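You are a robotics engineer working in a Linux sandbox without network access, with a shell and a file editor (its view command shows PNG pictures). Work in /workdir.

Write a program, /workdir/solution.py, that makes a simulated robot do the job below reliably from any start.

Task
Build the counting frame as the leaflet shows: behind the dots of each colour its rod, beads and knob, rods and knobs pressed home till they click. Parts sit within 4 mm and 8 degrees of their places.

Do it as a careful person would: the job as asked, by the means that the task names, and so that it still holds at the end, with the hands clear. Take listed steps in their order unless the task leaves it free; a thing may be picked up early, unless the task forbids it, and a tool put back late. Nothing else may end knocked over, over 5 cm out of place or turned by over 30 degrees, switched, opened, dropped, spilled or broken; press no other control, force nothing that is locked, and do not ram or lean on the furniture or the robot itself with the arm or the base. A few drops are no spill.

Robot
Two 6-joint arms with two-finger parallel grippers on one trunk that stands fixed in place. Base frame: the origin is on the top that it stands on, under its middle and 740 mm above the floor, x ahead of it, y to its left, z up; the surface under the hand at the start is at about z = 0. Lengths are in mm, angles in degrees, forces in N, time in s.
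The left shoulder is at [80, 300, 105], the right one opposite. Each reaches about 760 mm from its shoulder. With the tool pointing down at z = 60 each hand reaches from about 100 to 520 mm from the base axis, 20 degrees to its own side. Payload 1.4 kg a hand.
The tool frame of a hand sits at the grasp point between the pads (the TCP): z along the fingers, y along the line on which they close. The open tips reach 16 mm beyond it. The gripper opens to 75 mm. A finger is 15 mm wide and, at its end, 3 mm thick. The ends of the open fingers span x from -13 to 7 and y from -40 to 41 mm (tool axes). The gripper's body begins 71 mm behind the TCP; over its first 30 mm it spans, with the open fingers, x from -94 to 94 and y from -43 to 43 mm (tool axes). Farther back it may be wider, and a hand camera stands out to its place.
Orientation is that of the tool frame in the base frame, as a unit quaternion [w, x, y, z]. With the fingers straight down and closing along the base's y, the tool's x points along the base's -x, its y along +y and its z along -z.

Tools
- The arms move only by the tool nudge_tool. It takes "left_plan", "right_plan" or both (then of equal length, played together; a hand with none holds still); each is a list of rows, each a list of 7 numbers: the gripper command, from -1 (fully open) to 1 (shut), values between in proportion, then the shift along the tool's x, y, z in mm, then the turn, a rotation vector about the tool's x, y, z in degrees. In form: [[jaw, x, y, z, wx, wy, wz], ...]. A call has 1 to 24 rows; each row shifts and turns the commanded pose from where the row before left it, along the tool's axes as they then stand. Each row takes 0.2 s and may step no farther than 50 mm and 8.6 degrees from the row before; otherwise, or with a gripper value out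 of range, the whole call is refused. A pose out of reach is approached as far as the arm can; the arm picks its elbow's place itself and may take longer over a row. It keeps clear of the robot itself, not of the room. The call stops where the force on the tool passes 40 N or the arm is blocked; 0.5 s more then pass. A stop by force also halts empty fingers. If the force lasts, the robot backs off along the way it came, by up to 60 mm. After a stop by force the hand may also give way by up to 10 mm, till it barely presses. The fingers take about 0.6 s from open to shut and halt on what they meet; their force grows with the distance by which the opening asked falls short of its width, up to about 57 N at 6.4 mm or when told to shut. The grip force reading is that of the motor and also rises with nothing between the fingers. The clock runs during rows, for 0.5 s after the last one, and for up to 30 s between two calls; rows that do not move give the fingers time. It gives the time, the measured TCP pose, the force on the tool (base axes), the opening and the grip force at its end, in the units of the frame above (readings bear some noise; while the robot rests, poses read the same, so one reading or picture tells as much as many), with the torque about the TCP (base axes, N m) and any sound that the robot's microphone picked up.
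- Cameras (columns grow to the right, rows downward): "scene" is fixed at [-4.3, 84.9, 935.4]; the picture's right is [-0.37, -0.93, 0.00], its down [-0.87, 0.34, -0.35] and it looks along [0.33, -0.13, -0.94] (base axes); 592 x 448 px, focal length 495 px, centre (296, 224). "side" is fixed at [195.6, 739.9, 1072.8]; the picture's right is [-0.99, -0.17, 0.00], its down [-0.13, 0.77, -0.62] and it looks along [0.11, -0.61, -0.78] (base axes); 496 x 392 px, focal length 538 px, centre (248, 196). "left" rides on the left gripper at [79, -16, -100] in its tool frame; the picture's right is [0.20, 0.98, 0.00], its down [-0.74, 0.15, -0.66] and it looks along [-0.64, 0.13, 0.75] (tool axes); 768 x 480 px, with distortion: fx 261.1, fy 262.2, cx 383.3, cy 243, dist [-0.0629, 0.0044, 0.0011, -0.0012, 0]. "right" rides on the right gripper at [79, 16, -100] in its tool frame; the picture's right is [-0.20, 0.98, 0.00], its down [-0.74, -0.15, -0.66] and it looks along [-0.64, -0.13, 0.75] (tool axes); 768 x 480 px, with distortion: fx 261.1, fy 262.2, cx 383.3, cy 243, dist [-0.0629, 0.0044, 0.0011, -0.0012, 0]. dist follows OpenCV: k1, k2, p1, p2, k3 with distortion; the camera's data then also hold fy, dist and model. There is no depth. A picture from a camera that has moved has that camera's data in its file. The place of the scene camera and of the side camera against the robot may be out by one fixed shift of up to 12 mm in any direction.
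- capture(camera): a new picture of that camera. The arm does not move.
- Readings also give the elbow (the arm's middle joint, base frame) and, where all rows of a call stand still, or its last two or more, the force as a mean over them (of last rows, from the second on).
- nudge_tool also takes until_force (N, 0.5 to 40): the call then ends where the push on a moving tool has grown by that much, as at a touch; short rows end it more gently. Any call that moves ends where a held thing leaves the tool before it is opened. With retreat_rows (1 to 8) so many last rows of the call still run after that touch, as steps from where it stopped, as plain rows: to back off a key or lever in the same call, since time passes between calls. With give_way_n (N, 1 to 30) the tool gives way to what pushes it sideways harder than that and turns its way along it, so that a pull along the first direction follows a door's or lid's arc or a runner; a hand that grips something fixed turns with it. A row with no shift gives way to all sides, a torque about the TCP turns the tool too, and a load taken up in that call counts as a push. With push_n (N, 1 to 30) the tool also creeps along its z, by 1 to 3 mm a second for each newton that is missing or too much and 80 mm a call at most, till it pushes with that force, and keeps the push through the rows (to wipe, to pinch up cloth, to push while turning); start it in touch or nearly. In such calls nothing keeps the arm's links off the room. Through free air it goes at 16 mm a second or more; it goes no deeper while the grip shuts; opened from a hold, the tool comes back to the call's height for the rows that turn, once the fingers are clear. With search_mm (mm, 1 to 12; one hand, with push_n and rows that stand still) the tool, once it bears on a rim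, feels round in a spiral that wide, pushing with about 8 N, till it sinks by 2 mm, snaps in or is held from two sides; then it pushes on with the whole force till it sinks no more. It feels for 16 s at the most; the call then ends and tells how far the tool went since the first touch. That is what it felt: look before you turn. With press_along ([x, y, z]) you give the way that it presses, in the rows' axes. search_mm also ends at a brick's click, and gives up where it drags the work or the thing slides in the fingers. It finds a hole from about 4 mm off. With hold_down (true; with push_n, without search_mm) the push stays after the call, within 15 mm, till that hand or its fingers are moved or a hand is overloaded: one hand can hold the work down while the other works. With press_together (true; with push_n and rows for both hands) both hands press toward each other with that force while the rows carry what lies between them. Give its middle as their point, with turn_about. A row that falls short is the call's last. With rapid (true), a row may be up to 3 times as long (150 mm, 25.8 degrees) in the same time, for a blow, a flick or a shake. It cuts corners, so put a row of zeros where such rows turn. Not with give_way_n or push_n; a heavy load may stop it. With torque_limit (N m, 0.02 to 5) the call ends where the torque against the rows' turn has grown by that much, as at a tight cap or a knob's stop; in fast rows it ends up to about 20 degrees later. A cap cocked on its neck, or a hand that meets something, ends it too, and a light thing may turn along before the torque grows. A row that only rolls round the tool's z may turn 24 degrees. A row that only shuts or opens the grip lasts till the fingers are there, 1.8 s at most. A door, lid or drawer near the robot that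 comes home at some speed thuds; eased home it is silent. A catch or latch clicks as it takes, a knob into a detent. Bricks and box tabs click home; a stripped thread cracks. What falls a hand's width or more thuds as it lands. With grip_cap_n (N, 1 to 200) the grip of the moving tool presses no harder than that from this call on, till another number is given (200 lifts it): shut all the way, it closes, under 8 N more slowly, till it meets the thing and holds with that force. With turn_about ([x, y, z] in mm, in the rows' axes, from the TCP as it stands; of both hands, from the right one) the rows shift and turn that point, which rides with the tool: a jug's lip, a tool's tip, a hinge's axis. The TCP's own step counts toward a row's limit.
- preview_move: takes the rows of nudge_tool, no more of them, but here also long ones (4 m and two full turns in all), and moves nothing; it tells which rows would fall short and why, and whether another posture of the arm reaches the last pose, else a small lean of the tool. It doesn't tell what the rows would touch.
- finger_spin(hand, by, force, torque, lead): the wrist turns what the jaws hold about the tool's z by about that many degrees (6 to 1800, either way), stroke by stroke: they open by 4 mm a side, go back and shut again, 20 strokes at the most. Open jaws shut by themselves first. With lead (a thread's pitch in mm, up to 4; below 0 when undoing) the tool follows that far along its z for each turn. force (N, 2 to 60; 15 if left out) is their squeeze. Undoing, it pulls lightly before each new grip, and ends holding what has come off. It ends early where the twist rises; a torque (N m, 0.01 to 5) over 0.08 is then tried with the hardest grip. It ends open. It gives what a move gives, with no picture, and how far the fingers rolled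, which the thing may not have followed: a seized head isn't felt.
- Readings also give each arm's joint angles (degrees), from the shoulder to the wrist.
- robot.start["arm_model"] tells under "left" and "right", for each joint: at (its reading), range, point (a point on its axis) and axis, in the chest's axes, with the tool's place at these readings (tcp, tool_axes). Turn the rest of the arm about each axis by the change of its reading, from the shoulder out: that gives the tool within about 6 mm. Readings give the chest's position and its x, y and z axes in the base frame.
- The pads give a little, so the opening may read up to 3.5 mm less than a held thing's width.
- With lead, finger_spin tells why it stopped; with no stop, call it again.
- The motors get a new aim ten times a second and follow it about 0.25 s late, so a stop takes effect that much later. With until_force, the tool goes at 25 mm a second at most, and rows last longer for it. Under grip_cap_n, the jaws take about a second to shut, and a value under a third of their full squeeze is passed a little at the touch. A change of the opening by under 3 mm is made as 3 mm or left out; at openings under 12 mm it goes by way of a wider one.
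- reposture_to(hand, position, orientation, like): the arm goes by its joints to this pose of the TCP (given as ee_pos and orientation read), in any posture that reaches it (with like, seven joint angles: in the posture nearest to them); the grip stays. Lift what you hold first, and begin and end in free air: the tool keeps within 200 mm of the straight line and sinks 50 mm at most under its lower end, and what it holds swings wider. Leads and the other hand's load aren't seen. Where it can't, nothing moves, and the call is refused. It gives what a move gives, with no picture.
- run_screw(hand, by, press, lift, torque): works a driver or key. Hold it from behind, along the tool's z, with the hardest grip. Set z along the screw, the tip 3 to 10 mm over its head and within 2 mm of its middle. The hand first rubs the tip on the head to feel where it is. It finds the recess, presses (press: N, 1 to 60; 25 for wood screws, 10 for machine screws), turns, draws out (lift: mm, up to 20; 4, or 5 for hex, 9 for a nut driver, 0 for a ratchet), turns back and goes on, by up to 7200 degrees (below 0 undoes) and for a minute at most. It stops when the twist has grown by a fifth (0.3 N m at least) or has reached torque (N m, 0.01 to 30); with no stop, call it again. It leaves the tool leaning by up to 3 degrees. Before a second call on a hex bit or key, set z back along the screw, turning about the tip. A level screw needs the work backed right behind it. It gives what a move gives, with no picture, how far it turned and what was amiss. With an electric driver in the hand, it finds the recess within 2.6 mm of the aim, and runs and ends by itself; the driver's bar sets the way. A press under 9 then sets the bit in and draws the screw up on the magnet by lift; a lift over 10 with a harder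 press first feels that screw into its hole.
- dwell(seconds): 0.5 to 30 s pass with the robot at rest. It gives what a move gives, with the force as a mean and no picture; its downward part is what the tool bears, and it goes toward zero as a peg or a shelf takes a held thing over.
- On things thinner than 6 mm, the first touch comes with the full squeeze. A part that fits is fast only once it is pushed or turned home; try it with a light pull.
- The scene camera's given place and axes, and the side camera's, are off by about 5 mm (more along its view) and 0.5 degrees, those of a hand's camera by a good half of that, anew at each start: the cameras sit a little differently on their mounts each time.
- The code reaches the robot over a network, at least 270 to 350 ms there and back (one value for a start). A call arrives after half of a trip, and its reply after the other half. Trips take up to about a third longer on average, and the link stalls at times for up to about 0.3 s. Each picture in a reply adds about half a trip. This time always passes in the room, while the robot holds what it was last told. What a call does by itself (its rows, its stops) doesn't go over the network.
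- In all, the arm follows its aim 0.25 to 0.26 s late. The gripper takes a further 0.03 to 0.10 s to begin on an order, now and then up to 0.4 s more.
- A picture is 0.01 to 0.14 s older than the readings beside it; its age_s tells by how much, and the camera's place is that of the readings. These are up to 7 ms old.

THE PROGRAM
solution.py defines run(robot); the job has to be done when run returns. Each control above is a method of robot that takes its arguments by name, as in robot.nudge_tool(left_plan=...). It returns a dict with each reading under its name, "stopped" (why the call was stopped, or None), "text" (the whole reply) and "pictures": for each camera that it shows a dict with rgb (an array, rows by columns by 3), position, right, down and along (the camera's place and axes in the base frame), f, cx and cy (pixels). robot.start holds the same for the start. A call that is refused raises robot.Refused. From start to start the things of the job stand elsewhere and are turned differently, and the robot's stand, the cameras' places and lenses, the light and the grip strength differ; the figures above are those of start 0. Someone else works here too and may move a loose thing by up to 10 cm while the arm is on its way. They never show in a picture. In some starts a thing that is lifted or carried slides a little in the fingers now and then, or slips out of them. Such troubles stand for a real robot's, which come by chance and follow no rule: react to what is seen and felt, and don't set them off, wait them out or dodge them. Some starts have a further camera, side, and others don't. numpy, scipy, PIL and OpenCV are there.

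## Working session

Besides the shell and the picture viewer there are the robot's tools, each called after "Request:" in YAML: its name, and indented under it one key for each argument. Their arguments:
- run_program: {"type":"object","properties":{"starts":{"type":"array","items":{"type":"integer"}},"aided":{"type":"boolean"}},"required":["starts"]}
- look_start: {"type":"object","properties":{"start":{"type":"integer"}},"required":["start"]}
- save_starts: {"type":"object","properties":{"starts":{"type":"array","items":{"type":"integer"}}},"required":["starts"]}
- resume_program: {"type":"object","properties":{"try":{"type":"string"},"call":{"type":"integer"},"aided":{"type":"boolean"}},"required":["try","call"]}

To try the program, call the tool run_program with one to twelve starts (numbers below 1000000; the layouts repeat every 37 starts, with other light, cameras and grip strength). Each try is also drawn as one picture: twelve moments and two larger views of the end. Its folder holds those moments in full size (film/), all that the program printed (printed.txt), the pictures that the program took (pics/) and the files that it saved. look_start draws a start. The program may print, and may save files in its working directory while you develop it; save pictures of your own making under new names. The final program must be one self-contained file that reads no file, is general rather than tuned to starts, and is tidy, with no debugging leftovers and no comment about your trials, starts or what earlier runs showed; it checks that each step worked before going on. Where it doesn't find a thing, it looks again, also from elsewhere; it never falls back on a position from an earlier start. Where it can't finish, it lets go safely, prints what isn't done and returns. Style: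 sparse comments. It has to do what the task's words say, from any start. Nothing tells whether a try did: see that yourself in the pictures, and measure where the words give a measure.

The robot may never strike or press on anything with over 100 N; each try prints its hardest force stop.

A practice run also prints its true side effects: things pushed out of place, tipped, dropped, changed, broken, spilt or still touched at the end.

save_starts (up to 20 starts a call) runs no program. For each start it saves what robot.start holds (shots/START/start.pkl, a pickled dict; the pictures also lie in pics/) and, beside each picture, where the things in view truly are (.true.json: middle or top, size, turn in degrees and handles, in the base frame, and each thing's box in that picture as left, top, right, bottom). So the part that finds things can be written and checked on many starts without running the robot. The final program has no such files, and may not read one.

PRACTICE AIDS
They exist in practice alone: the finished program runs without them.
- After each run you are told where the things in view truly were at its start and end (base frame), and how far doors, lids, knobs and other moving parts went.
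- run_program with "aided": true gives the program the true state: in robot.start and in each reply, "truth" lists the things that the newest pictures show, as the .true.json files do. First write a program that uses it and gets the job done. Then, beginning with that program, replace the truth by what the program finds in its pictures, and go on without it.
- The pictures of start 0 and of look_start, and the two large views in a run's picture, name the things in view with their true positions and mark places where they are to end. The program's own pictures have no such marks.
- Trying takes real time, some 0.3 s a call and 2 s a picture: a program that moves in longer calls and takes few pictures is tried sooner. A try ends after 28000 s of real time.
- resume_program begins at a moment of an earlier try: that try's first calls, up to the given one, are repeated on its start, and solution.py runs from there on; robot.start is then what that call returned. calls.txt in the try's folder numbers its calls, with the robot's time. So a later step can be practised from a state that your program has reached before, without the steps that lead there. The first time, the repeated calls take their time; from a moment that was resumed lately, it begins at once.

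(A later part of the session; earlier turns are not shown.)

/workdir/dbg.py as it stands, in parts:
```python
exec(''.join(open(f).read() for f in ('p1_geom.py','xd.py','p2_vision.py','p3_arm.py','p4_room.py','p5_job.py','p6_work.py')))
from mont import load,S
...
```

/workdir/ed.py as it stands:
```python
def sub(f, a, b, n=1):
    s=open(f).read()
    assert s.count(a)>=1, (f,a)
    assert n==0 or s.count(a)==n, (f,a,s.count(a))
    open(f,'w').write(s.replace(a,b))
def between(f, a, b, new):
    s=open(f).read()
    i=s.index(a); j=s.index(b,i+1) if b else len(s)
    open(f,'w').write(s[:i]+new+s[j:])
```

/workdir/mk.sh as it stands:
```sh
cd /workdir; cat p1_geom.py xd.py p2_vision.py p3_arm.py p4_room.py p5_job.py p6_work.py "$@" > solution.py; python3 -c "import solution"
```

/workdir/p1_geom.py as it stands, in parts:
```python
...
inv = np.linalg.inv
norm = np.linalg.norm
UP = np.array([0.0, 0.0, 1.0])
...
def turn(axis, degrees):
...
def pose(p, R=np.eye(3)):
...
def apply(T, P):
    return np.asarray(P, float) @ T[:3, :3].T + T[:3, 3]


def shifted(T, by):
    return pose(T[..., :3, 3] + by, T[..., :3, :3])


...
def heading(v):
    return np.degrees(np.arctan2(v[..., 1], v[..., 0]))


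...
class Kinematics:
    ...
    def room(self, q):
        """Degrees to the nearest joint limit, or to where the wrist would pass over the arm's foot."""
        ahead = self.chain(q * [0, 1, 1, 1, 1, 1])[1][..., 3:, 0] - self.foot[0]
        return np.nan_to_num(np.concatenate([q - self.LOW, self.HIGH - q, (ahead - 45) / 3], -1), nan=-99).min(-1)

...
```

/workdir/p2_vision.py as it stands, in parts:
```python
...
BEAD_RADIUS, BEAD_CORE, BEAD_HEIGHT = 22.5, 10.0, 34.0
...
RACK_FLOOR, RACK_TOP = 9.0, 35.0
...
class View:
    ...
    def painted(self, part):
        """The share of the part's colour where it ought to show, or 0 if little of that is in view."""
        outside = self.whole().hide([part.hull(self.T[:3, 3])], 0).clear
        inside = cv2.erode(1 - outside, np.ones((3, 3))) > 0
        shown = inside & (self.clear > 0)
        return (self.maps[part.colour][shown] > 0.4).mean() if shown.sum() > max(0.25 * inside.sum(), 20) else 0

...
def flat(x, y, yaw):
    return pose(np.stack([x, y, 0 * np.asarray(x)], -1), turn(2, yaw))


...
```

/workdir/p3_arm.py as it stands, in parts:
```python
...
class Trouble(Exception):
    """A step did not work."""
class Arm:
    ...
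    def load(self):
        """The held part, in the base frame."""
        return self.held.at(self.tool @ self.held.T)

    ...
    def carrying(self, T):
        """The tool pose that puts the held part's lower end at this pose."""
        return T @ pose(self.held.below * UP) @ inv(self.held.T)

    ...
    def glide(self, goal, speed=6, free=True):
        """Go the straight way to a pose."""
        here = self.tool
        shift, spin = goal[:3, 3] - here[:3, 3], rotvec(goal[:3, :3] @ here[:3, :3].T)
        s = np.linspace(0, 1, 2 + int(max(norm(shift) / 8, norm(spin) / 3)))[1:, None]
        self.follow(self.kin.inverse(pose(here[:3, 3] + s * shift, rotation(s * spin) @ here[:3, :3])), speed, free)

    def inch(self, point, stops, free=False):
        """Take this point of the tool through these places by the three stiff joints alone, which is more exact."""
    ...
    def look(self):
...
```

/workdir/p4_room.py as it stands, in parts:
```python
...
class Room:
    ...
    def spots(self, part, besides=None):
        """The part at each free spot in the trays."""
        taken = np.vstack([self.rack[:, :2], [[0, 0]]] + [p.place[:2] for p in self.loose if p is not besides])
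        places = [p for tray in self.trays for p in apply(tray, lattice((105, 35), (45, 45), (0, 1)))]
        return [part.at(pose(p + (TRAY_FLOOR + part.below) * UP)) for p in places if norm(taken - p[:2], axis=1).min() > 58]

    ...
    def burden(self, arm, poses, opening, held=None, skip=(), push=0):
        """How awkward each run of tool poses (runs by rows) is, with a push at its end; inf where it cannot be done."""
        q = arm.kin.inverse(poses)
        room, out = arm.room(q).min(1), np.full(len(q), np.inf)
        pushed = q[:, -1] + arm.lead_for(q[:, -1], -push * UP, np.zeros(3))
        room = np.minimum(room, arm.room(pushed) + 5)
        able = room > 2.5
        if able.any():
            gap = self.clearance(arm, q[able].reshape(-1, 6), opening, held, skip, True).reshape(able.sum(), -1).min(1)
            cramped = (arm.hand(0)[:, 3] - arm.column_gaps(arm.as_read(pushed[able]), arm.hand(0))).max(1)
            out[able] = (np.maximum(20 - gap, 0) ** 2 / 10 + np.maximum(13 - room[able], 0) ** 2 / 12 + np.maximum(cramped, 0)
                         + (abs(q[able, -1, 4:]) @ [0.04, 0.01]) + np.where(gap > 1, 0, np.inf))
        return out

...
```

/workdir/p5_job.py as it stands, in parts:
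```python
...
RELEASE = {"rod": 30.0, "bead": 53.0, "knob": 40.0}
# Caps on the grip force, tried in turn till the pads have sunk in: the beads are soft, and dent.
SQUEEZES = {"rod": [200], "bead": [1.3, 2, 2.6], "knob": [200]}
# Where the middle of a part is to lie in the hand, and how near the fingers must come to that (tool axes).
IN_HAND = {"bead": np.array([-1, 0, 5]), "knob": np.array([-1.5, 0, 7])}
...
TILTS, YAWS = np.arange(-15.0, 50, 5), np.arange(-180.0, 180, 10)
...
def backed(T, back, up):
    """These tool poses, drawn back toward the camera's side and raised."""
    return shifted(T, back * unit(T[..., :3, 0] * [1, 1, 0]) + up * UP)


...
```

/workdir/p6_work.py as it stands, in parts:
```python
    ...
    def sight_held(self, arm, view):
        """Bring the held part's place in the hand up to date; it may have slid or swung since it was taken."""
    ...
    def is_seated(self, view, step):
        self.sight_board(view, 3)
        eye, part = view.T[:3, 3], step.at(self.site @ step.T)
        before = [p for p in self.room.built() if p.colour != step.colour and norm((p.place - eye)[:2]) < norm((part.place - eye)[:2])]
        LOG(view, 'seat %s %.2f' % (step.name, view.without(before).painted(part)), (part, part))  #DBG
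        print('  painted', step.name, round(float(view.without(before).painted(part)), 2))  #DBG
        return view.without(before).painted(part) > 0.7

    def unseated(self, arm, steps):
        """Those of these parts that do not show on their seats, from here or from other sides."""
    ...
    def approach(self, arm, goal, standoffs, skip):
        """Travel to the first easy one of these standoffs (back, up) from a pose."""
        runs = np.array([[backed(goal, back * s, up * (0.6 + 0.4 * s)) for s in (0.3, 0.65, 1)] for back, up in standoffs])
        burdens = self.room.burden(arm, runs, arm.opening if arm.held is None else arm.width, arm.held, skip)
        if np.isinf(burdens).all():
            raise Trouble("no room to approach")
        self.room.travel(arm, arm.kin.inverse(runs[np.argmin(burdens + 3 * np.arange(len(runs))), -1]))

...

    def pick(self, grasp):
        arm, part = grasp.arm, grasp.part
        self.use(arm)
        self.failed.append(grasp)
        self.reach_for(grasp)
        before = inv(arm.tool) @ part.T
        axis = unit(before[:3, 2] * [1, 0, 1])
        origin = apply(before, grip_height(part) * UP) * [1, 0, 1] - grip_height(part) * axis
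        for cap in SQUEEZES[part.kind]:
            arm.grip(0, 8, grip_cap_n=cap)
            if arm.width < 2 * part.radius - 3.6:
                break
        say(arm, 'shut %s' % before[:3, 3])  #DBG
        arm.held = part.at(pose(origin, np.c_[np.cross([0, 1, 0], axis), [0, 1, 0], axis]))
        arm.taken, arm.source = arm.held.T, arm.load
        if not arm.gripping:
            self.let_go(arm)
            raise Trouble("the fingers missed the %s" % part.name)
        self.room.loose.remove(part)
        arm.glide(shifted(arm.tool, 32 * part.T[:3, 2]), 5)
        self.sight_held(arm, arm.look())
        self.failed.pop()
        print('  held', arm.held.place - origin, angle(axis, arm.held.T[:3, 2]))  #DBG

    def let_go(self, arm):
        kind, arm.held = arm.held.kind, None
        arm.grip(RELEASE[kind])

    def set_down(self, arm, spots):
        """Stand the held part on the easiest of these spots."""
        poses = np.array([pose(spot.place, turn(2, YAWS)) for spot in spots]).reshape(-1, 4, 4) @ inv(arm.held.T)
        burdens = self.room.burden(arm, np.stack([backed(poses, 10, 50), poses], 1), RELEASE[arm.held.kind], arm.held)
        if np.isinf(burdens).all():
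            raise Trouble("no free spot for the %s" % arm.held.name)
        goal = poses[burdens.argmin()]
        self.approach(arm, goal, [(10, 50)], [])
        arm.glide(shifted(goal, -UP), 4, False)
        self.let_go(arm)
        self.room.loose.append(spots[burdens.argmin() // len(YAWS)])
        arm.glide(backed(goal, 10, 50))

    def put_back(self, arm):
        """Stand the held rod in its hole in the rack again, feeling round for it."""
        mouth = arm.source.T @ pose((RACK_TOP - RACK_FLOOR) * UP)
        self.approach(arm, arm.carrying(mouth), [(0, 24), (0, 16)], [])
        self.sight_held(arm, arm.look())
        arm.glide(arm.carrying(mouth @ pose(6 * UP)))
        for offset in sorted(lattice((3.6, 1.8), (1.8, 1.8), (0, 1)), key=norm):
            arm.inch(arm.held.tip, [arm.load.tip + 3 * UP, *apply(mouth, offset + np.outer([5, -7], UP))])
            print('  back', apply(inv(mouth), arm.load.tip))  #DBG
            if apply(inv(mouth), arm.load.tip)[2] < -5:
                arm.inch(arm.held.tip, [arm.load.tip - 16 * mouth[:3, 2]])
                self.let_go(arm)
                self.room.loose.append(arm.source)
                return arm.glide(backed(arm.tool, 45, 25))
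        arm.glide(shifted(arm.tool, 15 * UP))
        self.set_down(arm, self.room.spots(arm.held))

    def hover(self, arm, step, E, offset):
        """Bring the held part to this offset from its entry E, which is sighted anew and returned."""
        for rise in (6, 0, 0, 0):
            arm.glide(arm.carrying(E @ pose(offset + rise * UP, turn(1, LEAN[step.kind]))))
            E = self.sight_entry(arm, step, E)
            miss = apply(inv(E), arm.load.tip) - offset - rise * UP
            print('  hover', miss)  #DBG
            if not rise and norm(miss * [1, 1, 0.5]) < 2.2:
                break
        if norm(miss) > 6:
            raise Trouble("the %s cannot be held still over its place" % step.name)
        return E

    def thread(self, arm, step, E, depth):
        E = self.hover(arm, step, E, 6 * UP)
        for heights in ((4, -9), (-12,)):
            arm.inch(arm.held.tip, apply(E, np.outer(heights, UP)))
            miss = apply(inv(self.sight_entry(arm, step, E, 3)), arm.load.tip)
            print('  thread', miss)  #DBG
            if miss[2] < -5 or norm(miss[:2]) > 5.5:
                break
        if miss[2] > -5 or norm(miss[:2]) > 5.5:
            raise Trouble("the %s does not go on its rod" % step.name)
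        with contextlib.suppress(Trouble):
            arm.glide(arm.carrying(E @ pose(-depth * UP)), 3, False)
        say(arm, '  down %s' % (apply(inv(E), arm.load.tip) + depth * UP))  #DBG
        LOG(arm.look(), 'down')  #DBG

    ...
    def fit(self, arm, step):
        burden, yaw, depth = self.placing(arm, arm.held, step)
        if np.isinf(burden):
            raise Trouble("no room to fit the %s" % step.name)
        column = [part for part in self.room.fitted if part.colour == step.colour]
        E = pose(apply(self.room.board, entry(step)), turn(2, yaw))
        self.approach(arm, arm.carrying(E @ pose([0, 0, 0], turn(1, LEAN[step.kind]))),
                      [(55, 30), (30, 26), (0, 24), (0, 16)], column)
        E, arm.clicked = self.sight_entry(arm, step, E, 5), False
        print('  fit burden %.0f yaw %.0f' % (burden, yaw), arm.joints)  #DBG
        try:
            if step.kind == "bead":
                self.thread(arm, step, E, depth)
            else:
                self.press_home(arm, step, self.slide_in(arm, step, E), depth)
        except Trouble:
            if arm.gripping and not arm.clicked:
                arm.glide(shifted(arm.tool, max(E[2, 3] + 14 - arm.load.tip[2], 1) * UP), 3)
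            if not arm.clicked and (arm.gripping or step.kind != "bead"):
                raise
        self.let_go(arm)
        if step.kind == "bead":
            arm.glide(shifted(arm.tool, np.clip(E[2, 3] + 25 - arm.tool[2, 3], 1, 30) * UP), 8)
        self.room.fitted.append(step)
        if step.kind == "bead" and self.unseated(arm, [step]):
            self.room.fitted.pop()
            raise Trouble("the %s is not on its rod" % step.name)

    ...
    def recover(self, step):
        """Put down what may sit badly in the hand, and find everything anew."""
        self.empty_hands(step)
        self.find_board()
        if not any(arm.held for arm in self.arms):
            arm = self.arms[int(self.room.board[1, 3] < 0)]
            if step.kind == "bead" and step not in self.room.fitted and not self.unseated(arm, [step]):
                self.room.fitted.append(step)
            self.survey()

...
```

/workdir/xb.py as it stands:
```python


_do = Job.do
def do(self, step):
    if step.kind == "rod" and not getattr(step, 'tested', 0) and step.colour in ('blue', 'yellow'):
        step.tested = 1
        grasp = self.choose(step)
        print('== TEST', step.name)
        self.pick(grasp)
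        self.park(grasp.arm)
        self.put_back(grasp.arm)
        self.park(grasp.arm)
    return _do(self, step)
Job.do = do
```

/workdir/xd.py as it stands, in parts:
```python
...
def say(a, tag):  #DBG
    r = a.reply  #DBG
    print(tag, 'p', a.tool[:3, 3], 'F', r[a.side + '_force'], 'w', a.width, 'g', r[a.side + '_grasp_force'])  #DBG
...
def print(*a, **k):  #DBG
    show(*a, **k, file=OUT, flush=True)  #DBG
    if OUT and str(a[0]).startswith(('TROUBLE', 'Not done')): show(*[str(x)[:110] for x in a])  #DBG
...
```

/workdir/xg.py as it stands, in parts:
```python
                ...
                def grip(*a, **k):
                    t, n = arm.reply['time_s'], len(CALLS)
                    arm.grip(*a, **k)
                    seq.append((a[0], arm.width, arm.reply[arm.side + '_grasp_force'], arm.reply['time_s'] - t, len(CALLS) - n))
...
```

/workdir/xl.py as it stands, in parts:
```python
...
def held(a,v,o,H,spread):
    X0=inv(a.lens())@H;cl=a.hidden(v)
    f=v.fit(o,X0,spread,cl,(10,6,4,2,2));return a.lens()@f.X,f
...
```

```bash
cd /workdir && cat p2_vision.py
```

```text
# ---------------------------------------------------------------- the parts (mm)

COLOURS = ("red", "yellow", "green", "blue")
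BASE_HALF, BASE_TOP = np.array([145.0, 55.0]), 36.0
HOLE_RADIUS, HOLE_DEPTH = 6.3, 17.7
DOT_RADIUS, DOT_STEP, DOT_ROW = 4.7, 13.2, -37.0
ROD_RADIUS, PEG_RADIUS, PEG_LENGTH = 6.0, 4.0, 11.0
BEAD_RADIUS, BEAD_CORE, BEAD_HEIGHT = 22.5, 10.0, 34.0
KNOB_RADIUS = 14.6
TRAY_HALF, TRAY_FLOOR, TRAY_TOP, TRAY_WALL = np.array([154.0, 100.0]), 5.0, 22.0, 6.0
RACK_FLOOR, RACK_TOP = 9.0, 35.0


def socket(colour):
    return np.array([70.0 * COLOURS.index(colour) - 105, 7, BASE_TOP])


def beads_for(colour):
    return COLOURS.index(colour) + 1


def rod_length(colour):
    return 22 + BEAD_HEIGHT * beads_for(colour) + PEG_LENGTH


def dots(colour):
    n = beads_for(colour)
    return np.array([[socket(colour)[0] + (i - (n - 1) / 2) * DOT_STEP, DOT_ROW, BASE_TOP] for i in range(n)])


def lattice(*axes):
    """All combinations of values; each axis is given as (reach, step)."""
    values = [np.arange(-round(reach / step), round(reach / step) + 1) * step for reach, step in axes]
    return np.array(list(itertools.product(*values)), float)


def spokes(n):
    a = np.arange(n) * 2 * np.pi / n
    return np.stack([np.cos(a), np.sin(a), 0 * a], 1)


# An outline is a list of (kind of pixel inside, points, outward normals), as seen from an eye.

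def disc_outline(kind, centre, radius, n):
    return [(kind, centre + radius * spokes(n), spokes(n))]


def round_outline(kind, eye, radius, half_height, core=0.0, power=2.0, n=60):
    """A turned body whose profile is a superellipse of this power, set out from the axis by core."""
    across, dual = spokes(n) @ align(UP, unit(-eye)).T, power / (power - 1)
    axes, distance = np.array([radius - core, half_height]), max(norm(eye), 2 * radius)
    lean = np.full((n, 1), radius / distance)
    for _ in range(3):
        N = across * np.sqrt(1 - lean ** 2) + unit(eye) * lean
        u = np.c_[norm(N[:, :2], axis=1), abs(N[:, 2])] * axes
        u = (u / norm(u, dual, axis=1, keepdims=True)) ** (dual - 1) * axes
        P = (core + u[:, :1]) * unit(N * [1, 1, 0]) + u[:, 1:] * np.sign(N[:, 2:]) * UP
        lean = (P * N).sum(1, keepdims=True) / distance
    return [(kind, P, N)]


def bead_outline(colour, eye):
    return round_outline(colour, eye, BEAD_RADIUS, BEAD_HEIGHT / 2, BEAD_CORE)


def knob_outline(colour, eye):
    """Its glossy rim mirrors the ground, so a knob looks smaller than it is, the more so the darker its colour."""
    return round_outline(colour, eye, *[KNOB_RADIUS - (1.2 if colour == "blue" else 0.6)] * 2, power=2.5, n=48)


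def held_outline(part, width, eye):
    """A bead or knob between the fingers. The side toward the palm lies in deep shade, and a bead is squashed."""
    if part.kind == "knob":
        (_, P, N), = round_outline(part.colour, eye, KNOB_RADIUS, KNOB_RADIUS + 0.8, power=2.5, n=72)
    else:
        (_, P, N), = part.outline(eye)
        P = P * [1, min((width + 2) / (2 * BEAD_RADIUS), 1), 1]
    shade = N[:, 0] > 0.3
    return [(part.colour, P[~shade], N[~shade]), ("dark", P[shade], N[shade])]


def tube_outline(kind, eye, foot, radius, low, high, ends, step=2.5):
    flat = (eye - foot) * [1, 1, 0]
    toward, s = unit(flat), min(radius / max(norm(flat), 1e-6), 1.0)
    heights = np.arange(low + 1.5, high - 1, step)[:, None] * UP
    out = []
    for side in (-1, 1):
        N = toward * s + side * np.sqrt(1 - s * s) * np.cross(UP, toward)
        out.append((kind, foot + radius * N + heights, np.tile(N, (len(heights), 1))))
    for z, way in ends:
        ring = spokes(12) @ turn(2, heading(toward)).T
        N = ring[(ring @ toward) * (1 if (eye[2] - foot[2] - z) * way < 0 else -1) > 0.4]
        out.append((kind, foot + z * UP + radius * N, N))
    return out


def peg_outline(colour, eye, top=np.zeros(3)):
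    neck = top - PEG_LENGTH * UP
    arc = spokes(16)[np.arange(-3, 4)] @ turn(2, heading(eye - top)).T
    above = eye[2] > neck[2]
    rim = (colour, neck + PEG_RADIUS * arc, UP - arc) if above else (colour, neck + ROD_RADIUS * arc, UP + 0 * arc)
    return tube_outline("wood", eye, top, PEG_RADIUS, -PEG_LENGTH, -1, [(-1, 1)], 1.5) + [rim, rim]


def rod_outline(colour, eye, foot=np.zeros(3), low=0.0, high=None):
    """A rod with its foot at this place, of whose shaft only the stretch from low to high shows."""
    length = rod_length(colour)
    return (tube_outline(colour, eye, foot, ROD_RADIUS, low, high or length - PEG_LENGTH, [(low, -1)] * 2)
            + peg_outline(colour, eye, foot + length * UP))


def box_outline(eye, half, top, corner):
    out = []
    for axis, side in itertools.product((0, 1), (-1, 1)):
        along = np.arange(corner - half[1 - axis], half[1 - axis] - corner + 1, 4.0)
        P = np.zeros((len(along), 3))
        P[:, 1 - axis], P[:, axis] = along, side * half[axis]
        P[:, 2] = 0 if eye[axis] * side > half[axis] else top
        out.append(("wood", P, np.tile(side * np.eye(3)[axis], (len(P), 1))))
    return out


def tray_outline(eye):
    return box_outline(eye, TRAY_HALF, TRAY_TOP, 16)


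def board_outline(eye, fitted=()):
    out = box_outline(eye, BASE_HALF, BASE_TOP, 5)
    for colour in COLOURS:
        if all(part.colour != colour for part in fitted):
            out += disc_outline("hole", socket(colour), HOLE_RADIUS, 16)
        for dot in dots(colour):
            out += disc_outline(colour, dot, DOT_RADIUS, 8)
    return out


# A finger, level by level: z, the x of its slanting back, its inner and its outer y from the pad.
FINGER = np.array([[14, -6, 0.6, 2.5], [0, -17, 0.2, 4.9], [-13.7, -27, 0.7, 7.3], [-43, -58, 3, 19.8],
                   [-55, -80, 3.5, 24.6], [-68, -94, 3.5, 24.6]])
FINGER_FRONT = 7.0


def finger_at(z):
    return [np.interp(-z, -FINGER[:, 0], FINGER[:, i]) for i in (1, 2, 3)]


def finger_outline(width, eye):
    out = []
    z = np.arange(11.0, -44, -2)
    back, inner, outer = finger_at(z)
    for side in (-1, 1):
        way = np.tile([0.0, side, 0], (len(z), 1))
        out.append(("dark", np.c_[0 * z + FINGER_FRONT, side * (width / 2 + outer), z], way))
        out.append(("dark", np.c_[back, side * (width / 2 + inner), z][z > -30], -way[z > -30]))
        out.append(("dark", np.tile([FINGER_FRONT, side * (width / 2 + 1.4), 13.7], (4, 1)), np.tile(UP, (4, 1))))
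    return out


def hand_hulls(width):
    hulls = [np.array(list(itertools.product((-94, 7), (-62, 62), (-62, -99))), float)]
    for side, i in itertools.product((-1, 1), range(len(FINGER) - 1)):
        hulls.append(np.array([[x, side * (width / 2 + y), z] for z, back, inner, outer in FINGER[i:i + 2]
                               for x in (back, FINGER_FRONT) for y in (inner, outer)]))
    return hulls


def string(a, b, radius, step):
    """Balls (x, y, z, radius) in a row from a to b."""
    a, b = np.asarray(a, float), np.asarray(b, float)
    P = np.linspace(a, b, 2 + int(norm(b - a) / step))
    return np.c_[P, np.full(len(P), radius)]


def moved(T, balls):
    return np.c_[apply(T, balls[:, :3]), balls[:, 3]]


@functools.lru_cache(None)
def hand_balls(width, camera):
    balls, camera = [], np.array(camera)
    for side, z in itertools.product((-1, 1), np.arange(13.0, -66, -8.5)):
        back, inner, outer = finger_at(z)
        r, y = (outer - inner) / 2, side * (width + inner + outer) / 2
        balls.append(string([back + r, y, z], [FINGER_FRONT - r, y, z], r, 9 + r))
    for y, z in itertools.product(np.linspace(-37, 37, 6), (-72, -90)):
        balls.append(string([-86, y, z], [-1, y, z], 10, 16))
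    return np.vstack(balls + [string([-45, 0, -110], [-45, 0, -200], 33, 25),
                              string([-10, 0, -135], camera + [10, 0, -14], 12, 16), [[*camera + [10, 0, -12], 25]]])


class Part:
    """A rod, bead or knob. T is the pose of a rod's foot, or of the middle of a bead or knob."""
    RADIUS = {"rod": ROD_RADIUS, "bead": BEAD_RADIUS, "knob": KNOB_RADIUS}
    BELOW = {"rod": 0.0, "bead": BEAD_HEIGHT / 2, "knob": KNOB_RADIUS}

    def __init__(self, kind, colour, T=np.eye(4)):
        self.kind, self.colour, self.T = kind, colour, T
        self.name, self.radius, self.below = colour + " " + kind, self.RADIUS[kind], self.BELOW[kind]

    @property
    def place(self):
        return self.T[:3, 3]

    @property
    def tip(self):
        return apply(self.T, -self.below * UP)

    def at(self, T):
        return Part(self.kind, self.colour, T)

    def outline(self, eye):
        return {"rod": rod_outline, "bead": bead_outline, "knob": knob_outline}[self.kind](self.colour, eye)

    def balls(self):
        if self.kind == "rod":
            return moved(self.T, string(5 * UP, (rod_length(self.colour) - 5) * UP, ROD_RADIUS + 0.5, 8))
        return np.array([[*self.place, self.radius]])

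    def hull(self, eye):
        return apply(self.T, np.vstack([P for _, P, _ in self.outline(apply(inv(self.T), eye))]))


# ---------------------------------------------------------------- pictures

TABLE_CHROMA = np.array([-0.09, -0.22])
CELL = 3.0
GROUND = np.stack(np.meshgrid(np.arange(20, 620, CELL), np.arange(-800, 560, CELL), [0.0], indexing="ij"), -1)[:, :, 0]


def balanced(chroma):
    """Chroma without the picture's colour cast, which the green table gives away."""
    off, cast = chroma[::4, ::4].reshape(-1, 2) - TABLE_CHROMA, np.zeros(2)
    for reach in (0.12, 0.08, 0.05):
        table = (abs(off - cast) < [reach, 1.4 * reach]).all(1) & (off.sum(1) < 0.1)
        if table.mean() > 0.04:
            cast = np.median(off[table], 0)
    return chroma - cast.astype(np.float32)


class Fit:
    """A fitted pose, in the camera's frame (X) and the base frame (T), and how many outline points bear it out."""

    def __init__(self, X, T, information, seen, found):
        self.X, self.T, self.information, self.seen, self.found = X, T, information, seen.sum(), found.sum()
        self.share, self.shown = self.found / max(self.seen, 1), seen.mean()


class View:
    """A picture, its pixels sorted into kinds, and outlines fitted to it."""

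    def __init__(self, picture):
        self.focal = np.array([picture["f"], picture.get("fy", picture["f"])])
        self.middle = np.array([picture["cx"], picture["cy"]]) - 0.5
        self.dist = np.array(picture.get("dist", np.zeros(5)), float)
        axes = np.c_[picture["right"], picture["down"], picture["along"]]
        self.T = pose(picture["position"], Rotation.from_matrix(axes).as_matrix())
        self.raw = picture["rgb"]  #DBG
        self.rgb = cv2.GaussianBlur(np.asarray(picture["rgb"], np.float32), (0, 0), 0.6)
        log, value = np.log(self.rgb + 8), self.rgb.max(2)
        self.chroma = balanced(log[..., ::2] - log[..., 1:2])
        r, b = self.chroma[..., 0], self.chroma[..., 1]
        maps = {"red": ramp(r, 0.5, 0.8) * ramp(b, -0.75, -0.55),
                "yellow": ramp(-b, 0.7, 1.0) * ramp(r, -0.15, 0) * ramp(-r, -0.7, -0.5),
                "green": ramp(-r - b / 2, 0.28, 0.55) * ramp(-b, 0.1, 0.3) * ramp(-r, -0.08, 0.08),
                "blue": ramp(b - r, 0.05, 0.5) * ramp(b, -0.05, 0.12),
                "dark": 1.5 * np.log(160 / np.clip(value, 30, 160)),
                "hole": 1 - ramp(value / cv2.medianBlur(value.astype(np.uint8), 61).clip(1), 0.5, 0.8)}
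        maps["wood"] = ramp(r - b, 0.26, 0.4) * ramp(r, 0.01, 0.09) * (1 - maps["red"]) * (1 - maps["yellow"])
        self.maps = {kind: m.astype(np.float32) for kind, m in maps.items()}
        self.shape, self.soft = value.shape, {}
        self.clear = np.ones(self.shape, np.float32)

    def pixel(self, P):
        z = np.maximum(P[..., 2], 1e-3)
        x, y = P[..., 0] / z, P[..., 1] / z
        k1, k2, p1, p2, _ = self.dist
        r2 = np.minimum(x * x + y * y, 9)
        gain = 1 + k1 * r2 + k2 * r2 * r2
        u = x * gain + 2 * p1 * x * y + p2 * (r2 + 2 * x * x)
        v = y * gain + p1 * (r2 + 2 * y * y) + 2 * p2 * x * y
        return np.clip(np.stack([u, v], -1) * self.focal + self.middle, -3000, 3000)

    def project(self, points):
        return self.pixel(apply(inv(self.T), points))

    @staticmethod
    def sample(image, uv):
        uv = np.asarray(uv, np.float32)
        flat = uv.reshape(-1, uv.shape[-2], 2)
        return cv2.remap(image, flat, None, cv2.INTER_LINEAR).reshape(uv.shape[:-1] + image.shape[2:])

    def ground(self, image, z):
        """The image as a map of the table, for things at this height."""
        return self.sample(image, self.project(GROUND + z * UP))

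    def hide(self, hulls, margin=2):
        """Leave out the pixels that these convex things (points in the base frame) cover."""
        mask = np.ones(self.shape, np.uint8)
        for P in hulls:
            P = apply(inv(self.T), P)
            P = P[P[:, 2] > 5]
            if len(P) > 2:
                cv2.fillConvexPoly(mask, cv2.convexHull(np.rint(self.pixel(P)).astype(np.int32)), 0)
        view = copy.copy(self)
        view.clear = self.clear * cv2.erode(mask, np.ones((2 * margin + 1,) * 2))
        return view

    def whole(self):
        view = copy.copy(self)
        view.clear = np.ones_like(self.clear)
        return view

    def without(self, parts):
        return self.hide([part.hull(self.T[:3, 3]) for part in parts])

    def painted(self, part):
        """The share of the part's colour where it ought to show, or 0 if little of that is in view."""
        outside = self.whole().hide([part.hull(self.T[:3, 3])], 0).clear
        inside = cv2.erode(1 - outside, np.ones((3, 3))) > 0
        shown = inside & (self.clear > 0)
        return (self.maps[part.colour][shown] > 0.4).mean() if shown.sum() > max(0.25 * inside.sum(), 20) else 0

    def edges(self, kind, P, N, reach):
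        """How far outward the true edge lies from each outline point, and how a shift of the point moves it."""
        uv = self.pixel(P)
        along = unit(self.pixel(P + 0.1 * unit(np.cross(N, P))) - uv)
        out = along[:, ::-1] * [1, -1]
        slope = np.stack([((self.pixel(P + 0.01 * e) - uv) * out).sum(1) * 100 for e in np.eye(3)], 1)
        flip = np.sign((slope * N).sum(1))[:, None]
        out, slope = out * flip, slope * flip
        steps, k = np.arange(-reach - 2.5, reach + 2.6, 0.5), 5
        inside = self.sample(self.maps[kind], uv[:, None] + steps[:, None] * out[:, None])
        total = np.cumsum(np.pad(inside, ((0, 0), (1, 0))), 1)
        i = np.arange(k, len(steps) - k)
        contrast = (total[:, i] - total[:, i - k] - total[:, i + k + 1] + total[:, i + 1]) / k
        best = np.argmax(contrast - 0.15 * abs(steps[i]) / reach, 1)
        offset, near = steps[i][best], np.arange(-2.5, 2.6, 0.5)
        for _ in range(2):
            spots = uv[:, None] + (offset[:, None] + near)[..., None] * out[:, None]
            colours = self.sample(self.rgb, spots) ** 2 / 128
            a, b = colours[:, :2].mean(1), colours[:, -2:].mean(1)
            noise = 9 * np.eye(3) + 0.02 * (a[:, :, None] * a[:, None] + b[:, :, None] * b[:, None])
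            probe = np.linalg.solve(noise, (a - b)[..., None])[..., 0]
            mix = ((colours - b[:, None]) * probe[:, None]).sum(2) / np.maximum(((a - b) * probe).sum(1), 1e-3)[:, None]
            offset = offset + np.clip((np.clip(mix[:, 1:-1], -0.1, 1.1).mean(1) - 0.5) * 4.5, -1.5, 1.5)
        seen = (self.sample(self.clear, uv[:, None] + near[:, None] * out[:, None]).min(1) > 0.99) & (P[:, 2] > 20)
        found = seen & (contrast.max(1) > 0.35) & (self.sample(self.clear, spots).min(1) > 0.99)
        return offset, slope, seen, found

    def fit(self, outline, T, spread, start=None, reaches=(6, 4, 2, 2), swell=0.02):
        """Lay outline(eye) on the picture's edges, beginning at the pose start, if one is given.

        spread is the doubt in the pose T (mm, degrees), swell that in how fat the thing looks (pixels)."""
        prior = np.diag(np.r_[spread, swell] ** -2.0)
        X0, X = inv(self.T) @ T, inv(self.T) @ (T if start is None else start)
        for reach in reaches:
            parts, rows = {}, []
            for kind, P, N in outline(inv(X)[:3, 3]):
                parts.setdefault(kind, []).append(np.c_[P, N])
            for kind, pieces in parts.items():
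                P, N = np.hsplit(np.vstack(pieces), 2)
                if len(P):
                    offset, slope, seen, found = self.edges(kind, apply(X, P), N @ X[:3, :3].T, reach)
                    slope = slope @ X[:3, :3]
                    rows.append(np.c_[slope, np.radians(np.cross(P, slope)), np.ones(len(P)), offset, seen, found])
            rows = np.vstack(rows)
            J, (offset, seen, found) = rows[:, :7], rows[:, 7:].T
            drift, x = np.r_[twist(inv(X0) @ X), 0], np.zeros(7)
            for k in range(8):
                weight = found / (1 + ((offset - J @ x) / max(0.8, reach * 0.85 ** k)) ** 2) ** 2
                information = J.T @ (J * weight[:, None])
                x = np.linalg.solve(information + prior, J.T @ (weight * offset) - prior @ drift)
            X = X @ pose(x[:3], rotation(x[3:6]))
        self.swell = x[6], np.sqrt(np.average((offset - J @ x) ** 2, weights=weight + 1e-9))  #DBG
        return Fit(X, self.T @ X, information[:6, :6], seen, found * (abs(offset - J @ x) < 1.3))

    def match(self, outline, poses, gap):
        """How well the outline matches at each of many poses near one another; gap is in pixels."""
        score, poses = np.zeros(len(poses)), inv(self.T) @ poses
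        for kind, P, N in outline(inv(poses[len(poses) // 2])[:3, 3]):
            if len(P):
                if kind not in self.soft:
                    self.soft[kind] = cv2.GaussianBlur(self.maps[kind], (0, 0), 1.5)
                uv, beyond = (self.pixel(Q @ poses[:, :3, :3].transpose(0, 2, 1) + poses[:, None, :3, 3])
                              for Q in (P, P + 0.1 * N))
                a, b = (uv + d * unit(beyond - uv) for d in (-gap, gap))
                step = np.tanh(self.sample(self.soft[kind], a) - self.sample(self.soft[kind], b))
                score += (step * self.sample(self.clear, a) * self.sample(self.clear, b)).sum(1)
        return score

    def best_of(self, outline, poses, gap=3.5):
        return poses[np.argmax(self.match(outline, poses, gap))]

    def swung(self, T, reach, step, roll=0):
        """The poses that T would have if the camera were turned by up to so many degrees."""
        swings = pose([0, 0, 0], rotation(lattice((reach, step), (reach, step), (roll, 3))))
        return self.T @ swings @ inv(self.T) @ T

    def search(self, outline, T, spread, guesses, tries):
        """The best of the fits that begin at the best few guesses, each well apart from the others."""
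        score, fits = self.match(outline, guesses, 3.5), []
        spots = self.project(guesses[:, :3, 3])
        while len(fits) < tries and not any(fit.share > 0.9 for fit in fits):
            best = score.argmax()
            fits.append(self.fit(outline, T, spread, guesses[best], (8, 5, 3, 2, 2), 0.3))
            score[norm(spots - spots[best], axis=1) < 10] = -np.inf
        return max(fits, key=lambda fit: fit.found * fit.share)


def flat(x, y, yaw):
    return pose(np.stack([x, y, 0 * np.asarray(x)], -1), turn(2, yaw))


def on_table(T):
    return flat(T[0, 3], T[1, 3], heading(T[:3, 0]))


def around(T, reach, step, swing=(0, 1)):
    """Poses on the level round T, and turned by up to the swing."""
    return T @ flat(*lattice((reach, step), (reach, step), swing).T)


def peaks(score, least, most):
    """Cells of the highest local peaks of a map."""
    cells = np.argwhere((score >= cv2.dilate(score, np.ones((9, 9)))) & (score > least))
    return [tuple(cell) for cell in sorted(cells, key=lambda cell: -score[tuple(cell)])[:most]]


def blur(image, mm):
    return cv2.GaussianBlur(image, (0, 0), mm / CELL)


def sight_racked(view, rod, lean=3.0):
    """Fit a rod that stands in the rack, where it can lean a little."""
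    sunk = RACK_TOP - RACK_FLOOR
    T, G = rod.T @ pose(sunk * UP), lattice((10, 2), (10, 2), (lean, 3), (lean, 3))
    guesses = T @ pose(G[:, :3] * [1, 1, 0], turn(0, G[:, 2]) @ turn(1, G[:, 3]))
    outline = functools.partial(rod_outline, rod.colour, foot=-sunk * UP, low=sunk)
    fit = view.fit(outline, T, [8, 8, 1, lean, lean, 0.01], view.best_of(outline, guesses), swell=1)
    fit.T = fit.T @ pose(-sunk * UP)
    return fit


def sight_loose(view, part, reach=10):
    if part.kind == "rod":
        return sight_racked(view, part, 1.4)
    start = view.best_of(part.outline, around(part.T, reach, 2))
    return view.fit(part.outline, part.T, [8, 8, 2, 0.3, 0.3, 0.01], start, (5, 3, 2), 0.15 if part.kind == "bead" else 0.5)


def spot_parts(view):
    """Loose parts in a picture, each with a rating of the sighting."""
    found = []
    for kind, colour in itertools.product(Part.RADIUS, COLOURS):
        part = Part(kind, colour)
        rest = RACK_FLOOR if kind == "rod" else TRAY_FLOOR + part.below
        heights = np.arange(RACK_TOP + 5, rod_length(colour) - 5, 9) if kind == "rod" else [rest]
        painted = np.mean([view.ground(view.maps[colour] * view.clear, z) for z in heights], 0)
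        for cell in peaks(blur(painted, 0.6 * part.radius) - blur(painted, 1.5 * part.radius), 0.15, 7):
            T = pose(GROUND[cell] + rest * UP)
            sight = view.T[:3, 3] - T[:3, 3]
            if sight[2] > 0.4 * norm(sight):
                fit = sight_loose(view, part.at(T), 6)
                if fit.shown > 0.55 and fit.share > 0.66 and abs(fit.T[2, 3] - rest) < 7:
                    found.append((fit.share * fit.shown - norm(sight) / 4000, part.at(pose([*fit.T[:2, 3], rest]))))
    return found


def spot_board(view, fitted=(), headings=np.arange(0, 360, 2.0)):
    """Search a picture for the board. Returns the best fit, or None."""
    maps = {kind: blur(view.ground(view.maps[kind], BASE_TOP), 2) for kind in COLOURS + ("wood", "hole")}
    corners = lattice((140, 35), (50, 25), (0, 1))
    rim = corners[(abs(corners[:, :2]) == [140, 50]).any(1)]
    marks = [("wood", rim * [0.97, 0.92, 0], 2.0), ("wood", rim * [1.1, 1.28, 0], -2.0),
             ("hole", np.array([socket(colour) for colour in COLOURS]), 1.0)]
    marks += [(colour, dots(colour), 0.2 * beads_for(colour)) for colour in COLOURS]
    for part in fitted:
        if part.kind == "bead":
            maps[part] = blur(view.ground(view.maps[part.colour], part.place[2]), 12)
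            marks.append((part, part.place[None], 2 / beads_for(part.colour)))
    cells = np.argwhere(blur(maps["wood"], 25 if fitted else 12) > 0.3)
    best, yaws = np.zeros(GROUND.shape[:2], np.float32), np.zeros(GROUND.shape[:2])
    padded = {kind: np.pad(image, 70) for kind, image in maps.items()}
    for yaw in headings:
        score = 0
        for kind, P, weight in marks:
            offsets = np.rint(P @ turn(2, yaw).T / CELL).astype(int)[:, :2] + 70
            stride = [padded[kind].shape[1], 1]
            score = score + weight * padded[kind].take((offsets @ stride)[:, None] + cells @ stride).mean(0)
        better = tuple(cells[score > best[tuple(cells.T)]].T)
        yaws[better] = yaw
        np.maximum.at(best, tuple(cells.T), score)
    guesses = [flat(*GROUND[cell][:2], yaws[cell]) for cell in peaks(best, 1.5, 4)]
    outline = functools.partial(board_outline, fitted=fitted)
    fits = [view.without([part.at(T @ part.T) for part in fitted]).fit(outline, T, [8, 8, 4, 1, 1, 3]) for T in guesses]
    spot_board.fits = fits  #DBG
    return max([fit for fit in fits if fit.found > 110 and fit.share > 0.58], key=lambda fit: fit.found, default=None)


def spot_wall(view, board):
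    """The y of the wall on the right, where the table's colour ends."""
    chroma, clear = view.ground(view.chroma, 0), view.ground(view.clear, 0) > 0.99
    near = clear & (norm(GROUND - board[:3, 3], axis=2) < 220) & (view.ground(view.maps["wood"], 0) < 0.1)
    table = np.median(chroma[near], 0)
    bare = clear & (abs(blur(chroma, 3) - table) < [0.06, 0.15]).all(2)
    end = GROUND[0, np.argmax(cv2.erode(bare.astype(np.uint8), np.ones((7, 1))).sum(0) > 15), 1]
    return min(end, board[1, 3] - 200)


def spot_tray(views, near):
    T = flat(near[0], near[1], 0)
    fits = [view.search(tray_outline, T, [50, 50, 0.1, 0.1, 0.1, 20], around(T, 55, 5, (24, 2)), 3) for view in views]
    return max([fit for fit in fits if fit.found > 70 and fit.share > 0.6], key=lambda fit: fit.found, default=None)
```

```bash
cd /workdir && cat xg.py; ls runs | tail -5; cat t51.py | head -40
```

```text
def run(robot):
    job = Job(robot)
    rng = np.random.default_rng(int(abs(robot.start['left_ee_pos'][0]) * 10))
    data = []
    try:
        job.insist(job.fold_arms, lambda: None)
        job.insist(job.find_site, lambda: None)
        job.insist(job.survey, job.find_board)
    except Trouble as t:
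        show(t); return
    beads = [p for p in job.room.loose if p.kind == 'bead']
    plan = []
    for part in beads:
        best = min(((job.pick_burdens(arm, part) + ((TILTS[:, None] - 15) / 6) ** 2, arm) for arm in job.arms), key=lambda o: o[0].min())
        i, j = np.unravel_index(best[0].argmin(), best[0].shape)
        if best[0].min() < 40: plan.append(Grasp(best[0].min(), best[1], part, attitude(YAWS[j], TILTS[i]), 0.0, None))
    first = int(rng.integers(5))
    for g in sorted(plan, key=lambda g: g.arm.side):
        arm, part = g.arm, g.part
        try:
            job.use(arm); job.reach_for(g)
            rec = []
            pol = 'ABCDE'[(len(data) + first) % 5]
            for k in range(26):
                seq = []
                def grip(*a, **k):
                    t, n = arm.reply['time_s'], len(CALLS)
                    arm.grip(*a, **k)
                    seq.append((a[0], arm.width, arm.reply[arm.side + '_grasp_force'], arm.reply['time_s'] - t, len(CALLS) - n))
                def ladder(caps, limit, rows):
                    for cap in caps:
                        grip(0, rows, grip_cap_n=cap)
                        if arm.width < limit: break
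                if pol == 'A': ladder([1.3, 2, 2.6], 41.4, 8)
                if pol == 'B': grip(44.3, 2, grip_cap_n=1.3); ladder([1.3, 2], 42.3, 5)
                if pol == 'C': grip(44.3, 2, grip_cap_n=1.3); grip(40.3, 5, grip_cap_n=1.3)
                if pol == 'D': ladder([1, 1.5, 2], 42.3, 5)
                if pol == 'E': grip(48.5, 2, grip_cap_n=1.3); ladder([1.3, 2], 42.3, 5)
                rec.append(seq)
                arm.grip(57, 1)
                if sum(min(x[1] for x in s) < 35 for s in rec) > 1: break
            data.append((pol + part.name, part.place, arm.side, rec))
            m = min(x[1] for s in rec for x in s)
            if m < 35: show(pol, part.colour[0], np.round(part.place[:2]).astype(int), m, end='; ')
            arm.glide(shifted(arm.tool, 40 * UP))
        except Trouble as t:
            show('T', str(t)[:30], end='; ')
    pickle.dump(data, open('grips.pkl', 'wb'))
    for arm in job.arms:
        with contextlib.suppress(Trouble): job.park(arm)
037_start12
037_start14
037_start16
037_start20
037_start26
import pickle,glob,sys,numpy as np,collections
run=int(sys.argv[1])
for p in sys.argv[2]:
  print(p)
  for f in sorted(glob.glob(f'runs/{run:03d}_start*/grips.pkl')):
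    s=int(f.split('start')[1].split('/')[0])
    for name,place,side,rec in pickle.load(open(f,'rb')):
        if name[0]==p: print(s,side[0],' '.join('%.0f/%.0f'%([x for x in q if x[0]<43][0][1]*10-400,[x for x in q if x[0]<43][0][2]*10) for q in rec[:17]))
```

```bash
cd /workdir && mkdir -p bak/b37 && cp p*.py bak/b37/ && cat > e.py <<'EOF'
from ed import *
sub('p5_job.py','''# Caps on the grip force, tried in turn till the pads have sunk in: the beads are soft, and dent.
SQUEEZES = {"rod": [200], "bead": [1.3, 2, 2.6], "knob": [200]}
''','''# Caps on the grip force for a bead, which is soft and dents; they are tried in turn till the pads have sunk in.
SQUEEZES = (1.3, 1.3, 1.6, 2)
''')
sub('p6_work.py','''        for cap in SQUEEZES[part.kind]:
            arm.grip(0, 8, grip_cap_n=cap)
            if arm.width < 2 * part.radius - 3.6:
                break
''','''        self.shut(arm, part)
''')
sub('p6_work.py','''    def pick(self, grasp):
''','''    def shut(self, arm, part):
        """Shut the fingers. On a bead they begin at its very skin each time, so that the grip cannot overshoot."""
        if part.kind != "bead":
            return arm.grip(0, 8, grip_cap_n=200)
        for cap in SQUEEZES:
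            arm.grip(2 * BEAD_RADIUS - 0.7, 2, grip_cap_n=SQUEEZES[0])
            arm.grip(0, grip_cap_n=cap)
            say(arm, '  cap %.1f' % cap)  #DBG
            if arm.width < 2 * BEAD_RADIUS - 3.7:
                return

    def pick(self, grasp):
''')
between('p6_work.py','    def set_down(','    def hover(','''    def set_down(self, arm, spots):
        """Stand the held part on the easiest of these spots; one that sits high in the hand is let go just over it."""
        for fall in (0, 6, 12, 20):
            poses = np.array([pose(spot.place + fall * UP, turn(2, YAWS)) for spot in spots]).reshape(-1, 4, 4) @ inv(arm.held.T)
            burdens = self.room.burden(arm, np.stack([backed(poses, 10, 50), poses], 1), RELEASE[arm.held.kind], arm.held)
            if np.isfinite(burdens).any():
                goal = poses[burdens.argmin()]
                self.approach(arm, goal, [(10, 50)], [])
                arm.glide(shifted(goal, -UP), 4, False)
                self.let_go(arm)
                self.room.loose.append(spots[burdens.argmin() // len(YAWS)])
                return arm.glide(backed(goal, 10, 50))
        raise Trouble("no free spot for the %s" % arm.held.name)

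    def put_back(self, arm):
        """Stand the held rod in the rack again, sliding its foot over the top till it drops into its hole."""
        mouth = arm.source.T @ pose((RACK_TOP - RACK_FLOOR) * UP, turn(2, 0))
        across = apply(inv(mouth), mouth[:3, 3] + arm.gripped[:3, 0])
        mouth = mouth @ flat(0, 0, heading(across))
        self.approach(arm, arm.carrying(mouth), [(0, 24), (0, 16)], [])
        self.sight_held(arm, arm.look())
        arm.glide(arm.carrying(mouth @ pose(6 * UP)))
        for y in (0, -1.5, 1.5, -3, 3):
            arm.inch(arm.held.tip, [arm.load.tip + 3 * UP, *apply(mouth, [[-7, y, 5], [-7, y, -2], [2, y, -3.5], [2, y, -7]])])
            print('  back', apply(inv(mouth), arm.load.tip))  #DBG
            if apply(inv(mouth), arm.load.tip)[2] < -5:
                arm.inch(arm.held.tip, [arm.load.tip - 16 * mouth[:3, 2]])
                self.let_go(arm)
                self.room.loose.append(arm.source)
                return arm.glide(backed(arm.tool, 45, 25))
        arm.glide(shifted(arm.tool, 15 * UP))
        self.set_down(arm, self.room.spots(arm.held))

''')
EOF
python3 e.py; grep -n "source" p*.py
```

```text
p3_arm.py:27:        self.held, self.taken, self.source = None, None, None
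p6_work.py:153:        arm.taken, arm.source = arm.held.T, arm.load
p6_work.py:183:        mouth = arm.source.T @ pose((RACK_TOP - RACK_FLOOR) * UP, turn(2, 0))
p6_work.py:195:                self.room.loose.append(arm.source)
```

```bash
cd /workdir && cat > e.py <<'EOF'
from ed import *
sub('p6_work.py','''        mouth = arm.source.T @ pose((RACK_TOP - RACK_FLOOR) * UP, turn(2, 0))
        across = apply(inv(mouth), mouth[:3, 3] + arm.gripped[:3, 0])
        mouth = mouth @ flat(0, 0, heading(across))
''','''        mouth = arm.source.T @ pose((RACK_TOP - RACK_FLOOR) * UP)
''')
sub('p4_room.py','''            out[able] = (np.maximum(20 - gap, 0) ** 2 / 10 + np.maximum(13 - room[able], 0) ** 2 / 12 + np.maximum(cramped, 0)
                         + (abs(q[able, -1, 4:]) @ [0.04, 0.01]) + np.where(gap > 1, 0, np.inf))
''','''            stretched = np.maximum(13 - room[able], 0) ** 2 / 12 + 4 * np.maximum(6 - room[able], 0)
            out[able] = (np.maximum(20 - gap, 0) ** 2 / 10 + stretched + np.maximum(cramped, 0)
                         + abs(q[able, -1, 4:]) @ [0.04, 0.01] + np.where(gap > 1, 0, np.inf))
''')
sub('p6_work.py','[(55, 30), (30, 26), (0, 24), (0, 16)], column)','[(55, 30), (30, 26), (0, 24), (0, 16), (0, 11)], column)')
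sub('p6_work.py','painted(part) > 0.7','painted(part) > 0.8')
sub('p6_work.py','''            if step.kind == "bead" and step not in self.room.fitted and not self.unseated(arm, [step]):
                self.room.fitted.append(step)
''','''            lost = len(self.room.loose) + len(self.room.fitted) < len(self.steps)
            if lost and step.kind == "bead" and step not in self.room.fitted and not self.unseated(arm, [step]):
                self.room.fitted.append(step)
''')
sub('p6_work.py','''            if miss[2] < -5 or norm(miss[:2]) > 5.5:
                break
        if miss[2] > -5 or norm(miss[:2]) > 5.5:
            raise Trouble("the %s does not go on its rod" % step.name)
''','''            aside = norm(miss[:2]) > (9 if miss[2] < -7.5 else 5.5)
            if miss[2] < -5 or aside:
                break
        if miss[2] > -5 or aside:
            raise Trouble("the %s does not go on its rod" % step.name)
''')
EOF
python3 e.py; sh mk.sh; (python3 t6.py 0 > o0.txt 2>&1 & python3 t6.py 1 > o1.txt 2>&1; wait); cat o0.txt o1.txt
```

```text
0 2 11s
2 2 11s
4 2 12s
6 2 13s
8 2 11s
10 2 12s
12 2 13s
14 2 10s gr:r45(23)
16 2 11s
18 2 22s bb:l10(23)via0
20 2 11s rb:l35(23)
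22 2 12s
25 2 11s
27 2 12s
29 2 10s rb:l35(23)
31 2 10s bb:r30(22) bb:r30(22)
33 2 12s
35 2 28s bb:l0(23)via0 bb:l10(22)via0
1 2 11s
3 2 11s yb:r10(26)
5 2 12s
7 2 12s
9 2 13s
11 1 12s
13 2 24s yb:l10(30)via0
15 2 12s bk:r10(25)
17 2 11s
19 1 21s bb:l0(22)via0 bb:l10(22)via0
21 2 12s
24 2 10s bb:r35(23) bb:l35(23) bb:l35(23)
26 2 11s
28 2 13s
30 2 11s
32 2 11s
34 2 30s bb:l0(28)via0
36 2 10s
```

```bash
cd /workdir && sh mk.sh xb.py
```

```text
(no output)
```

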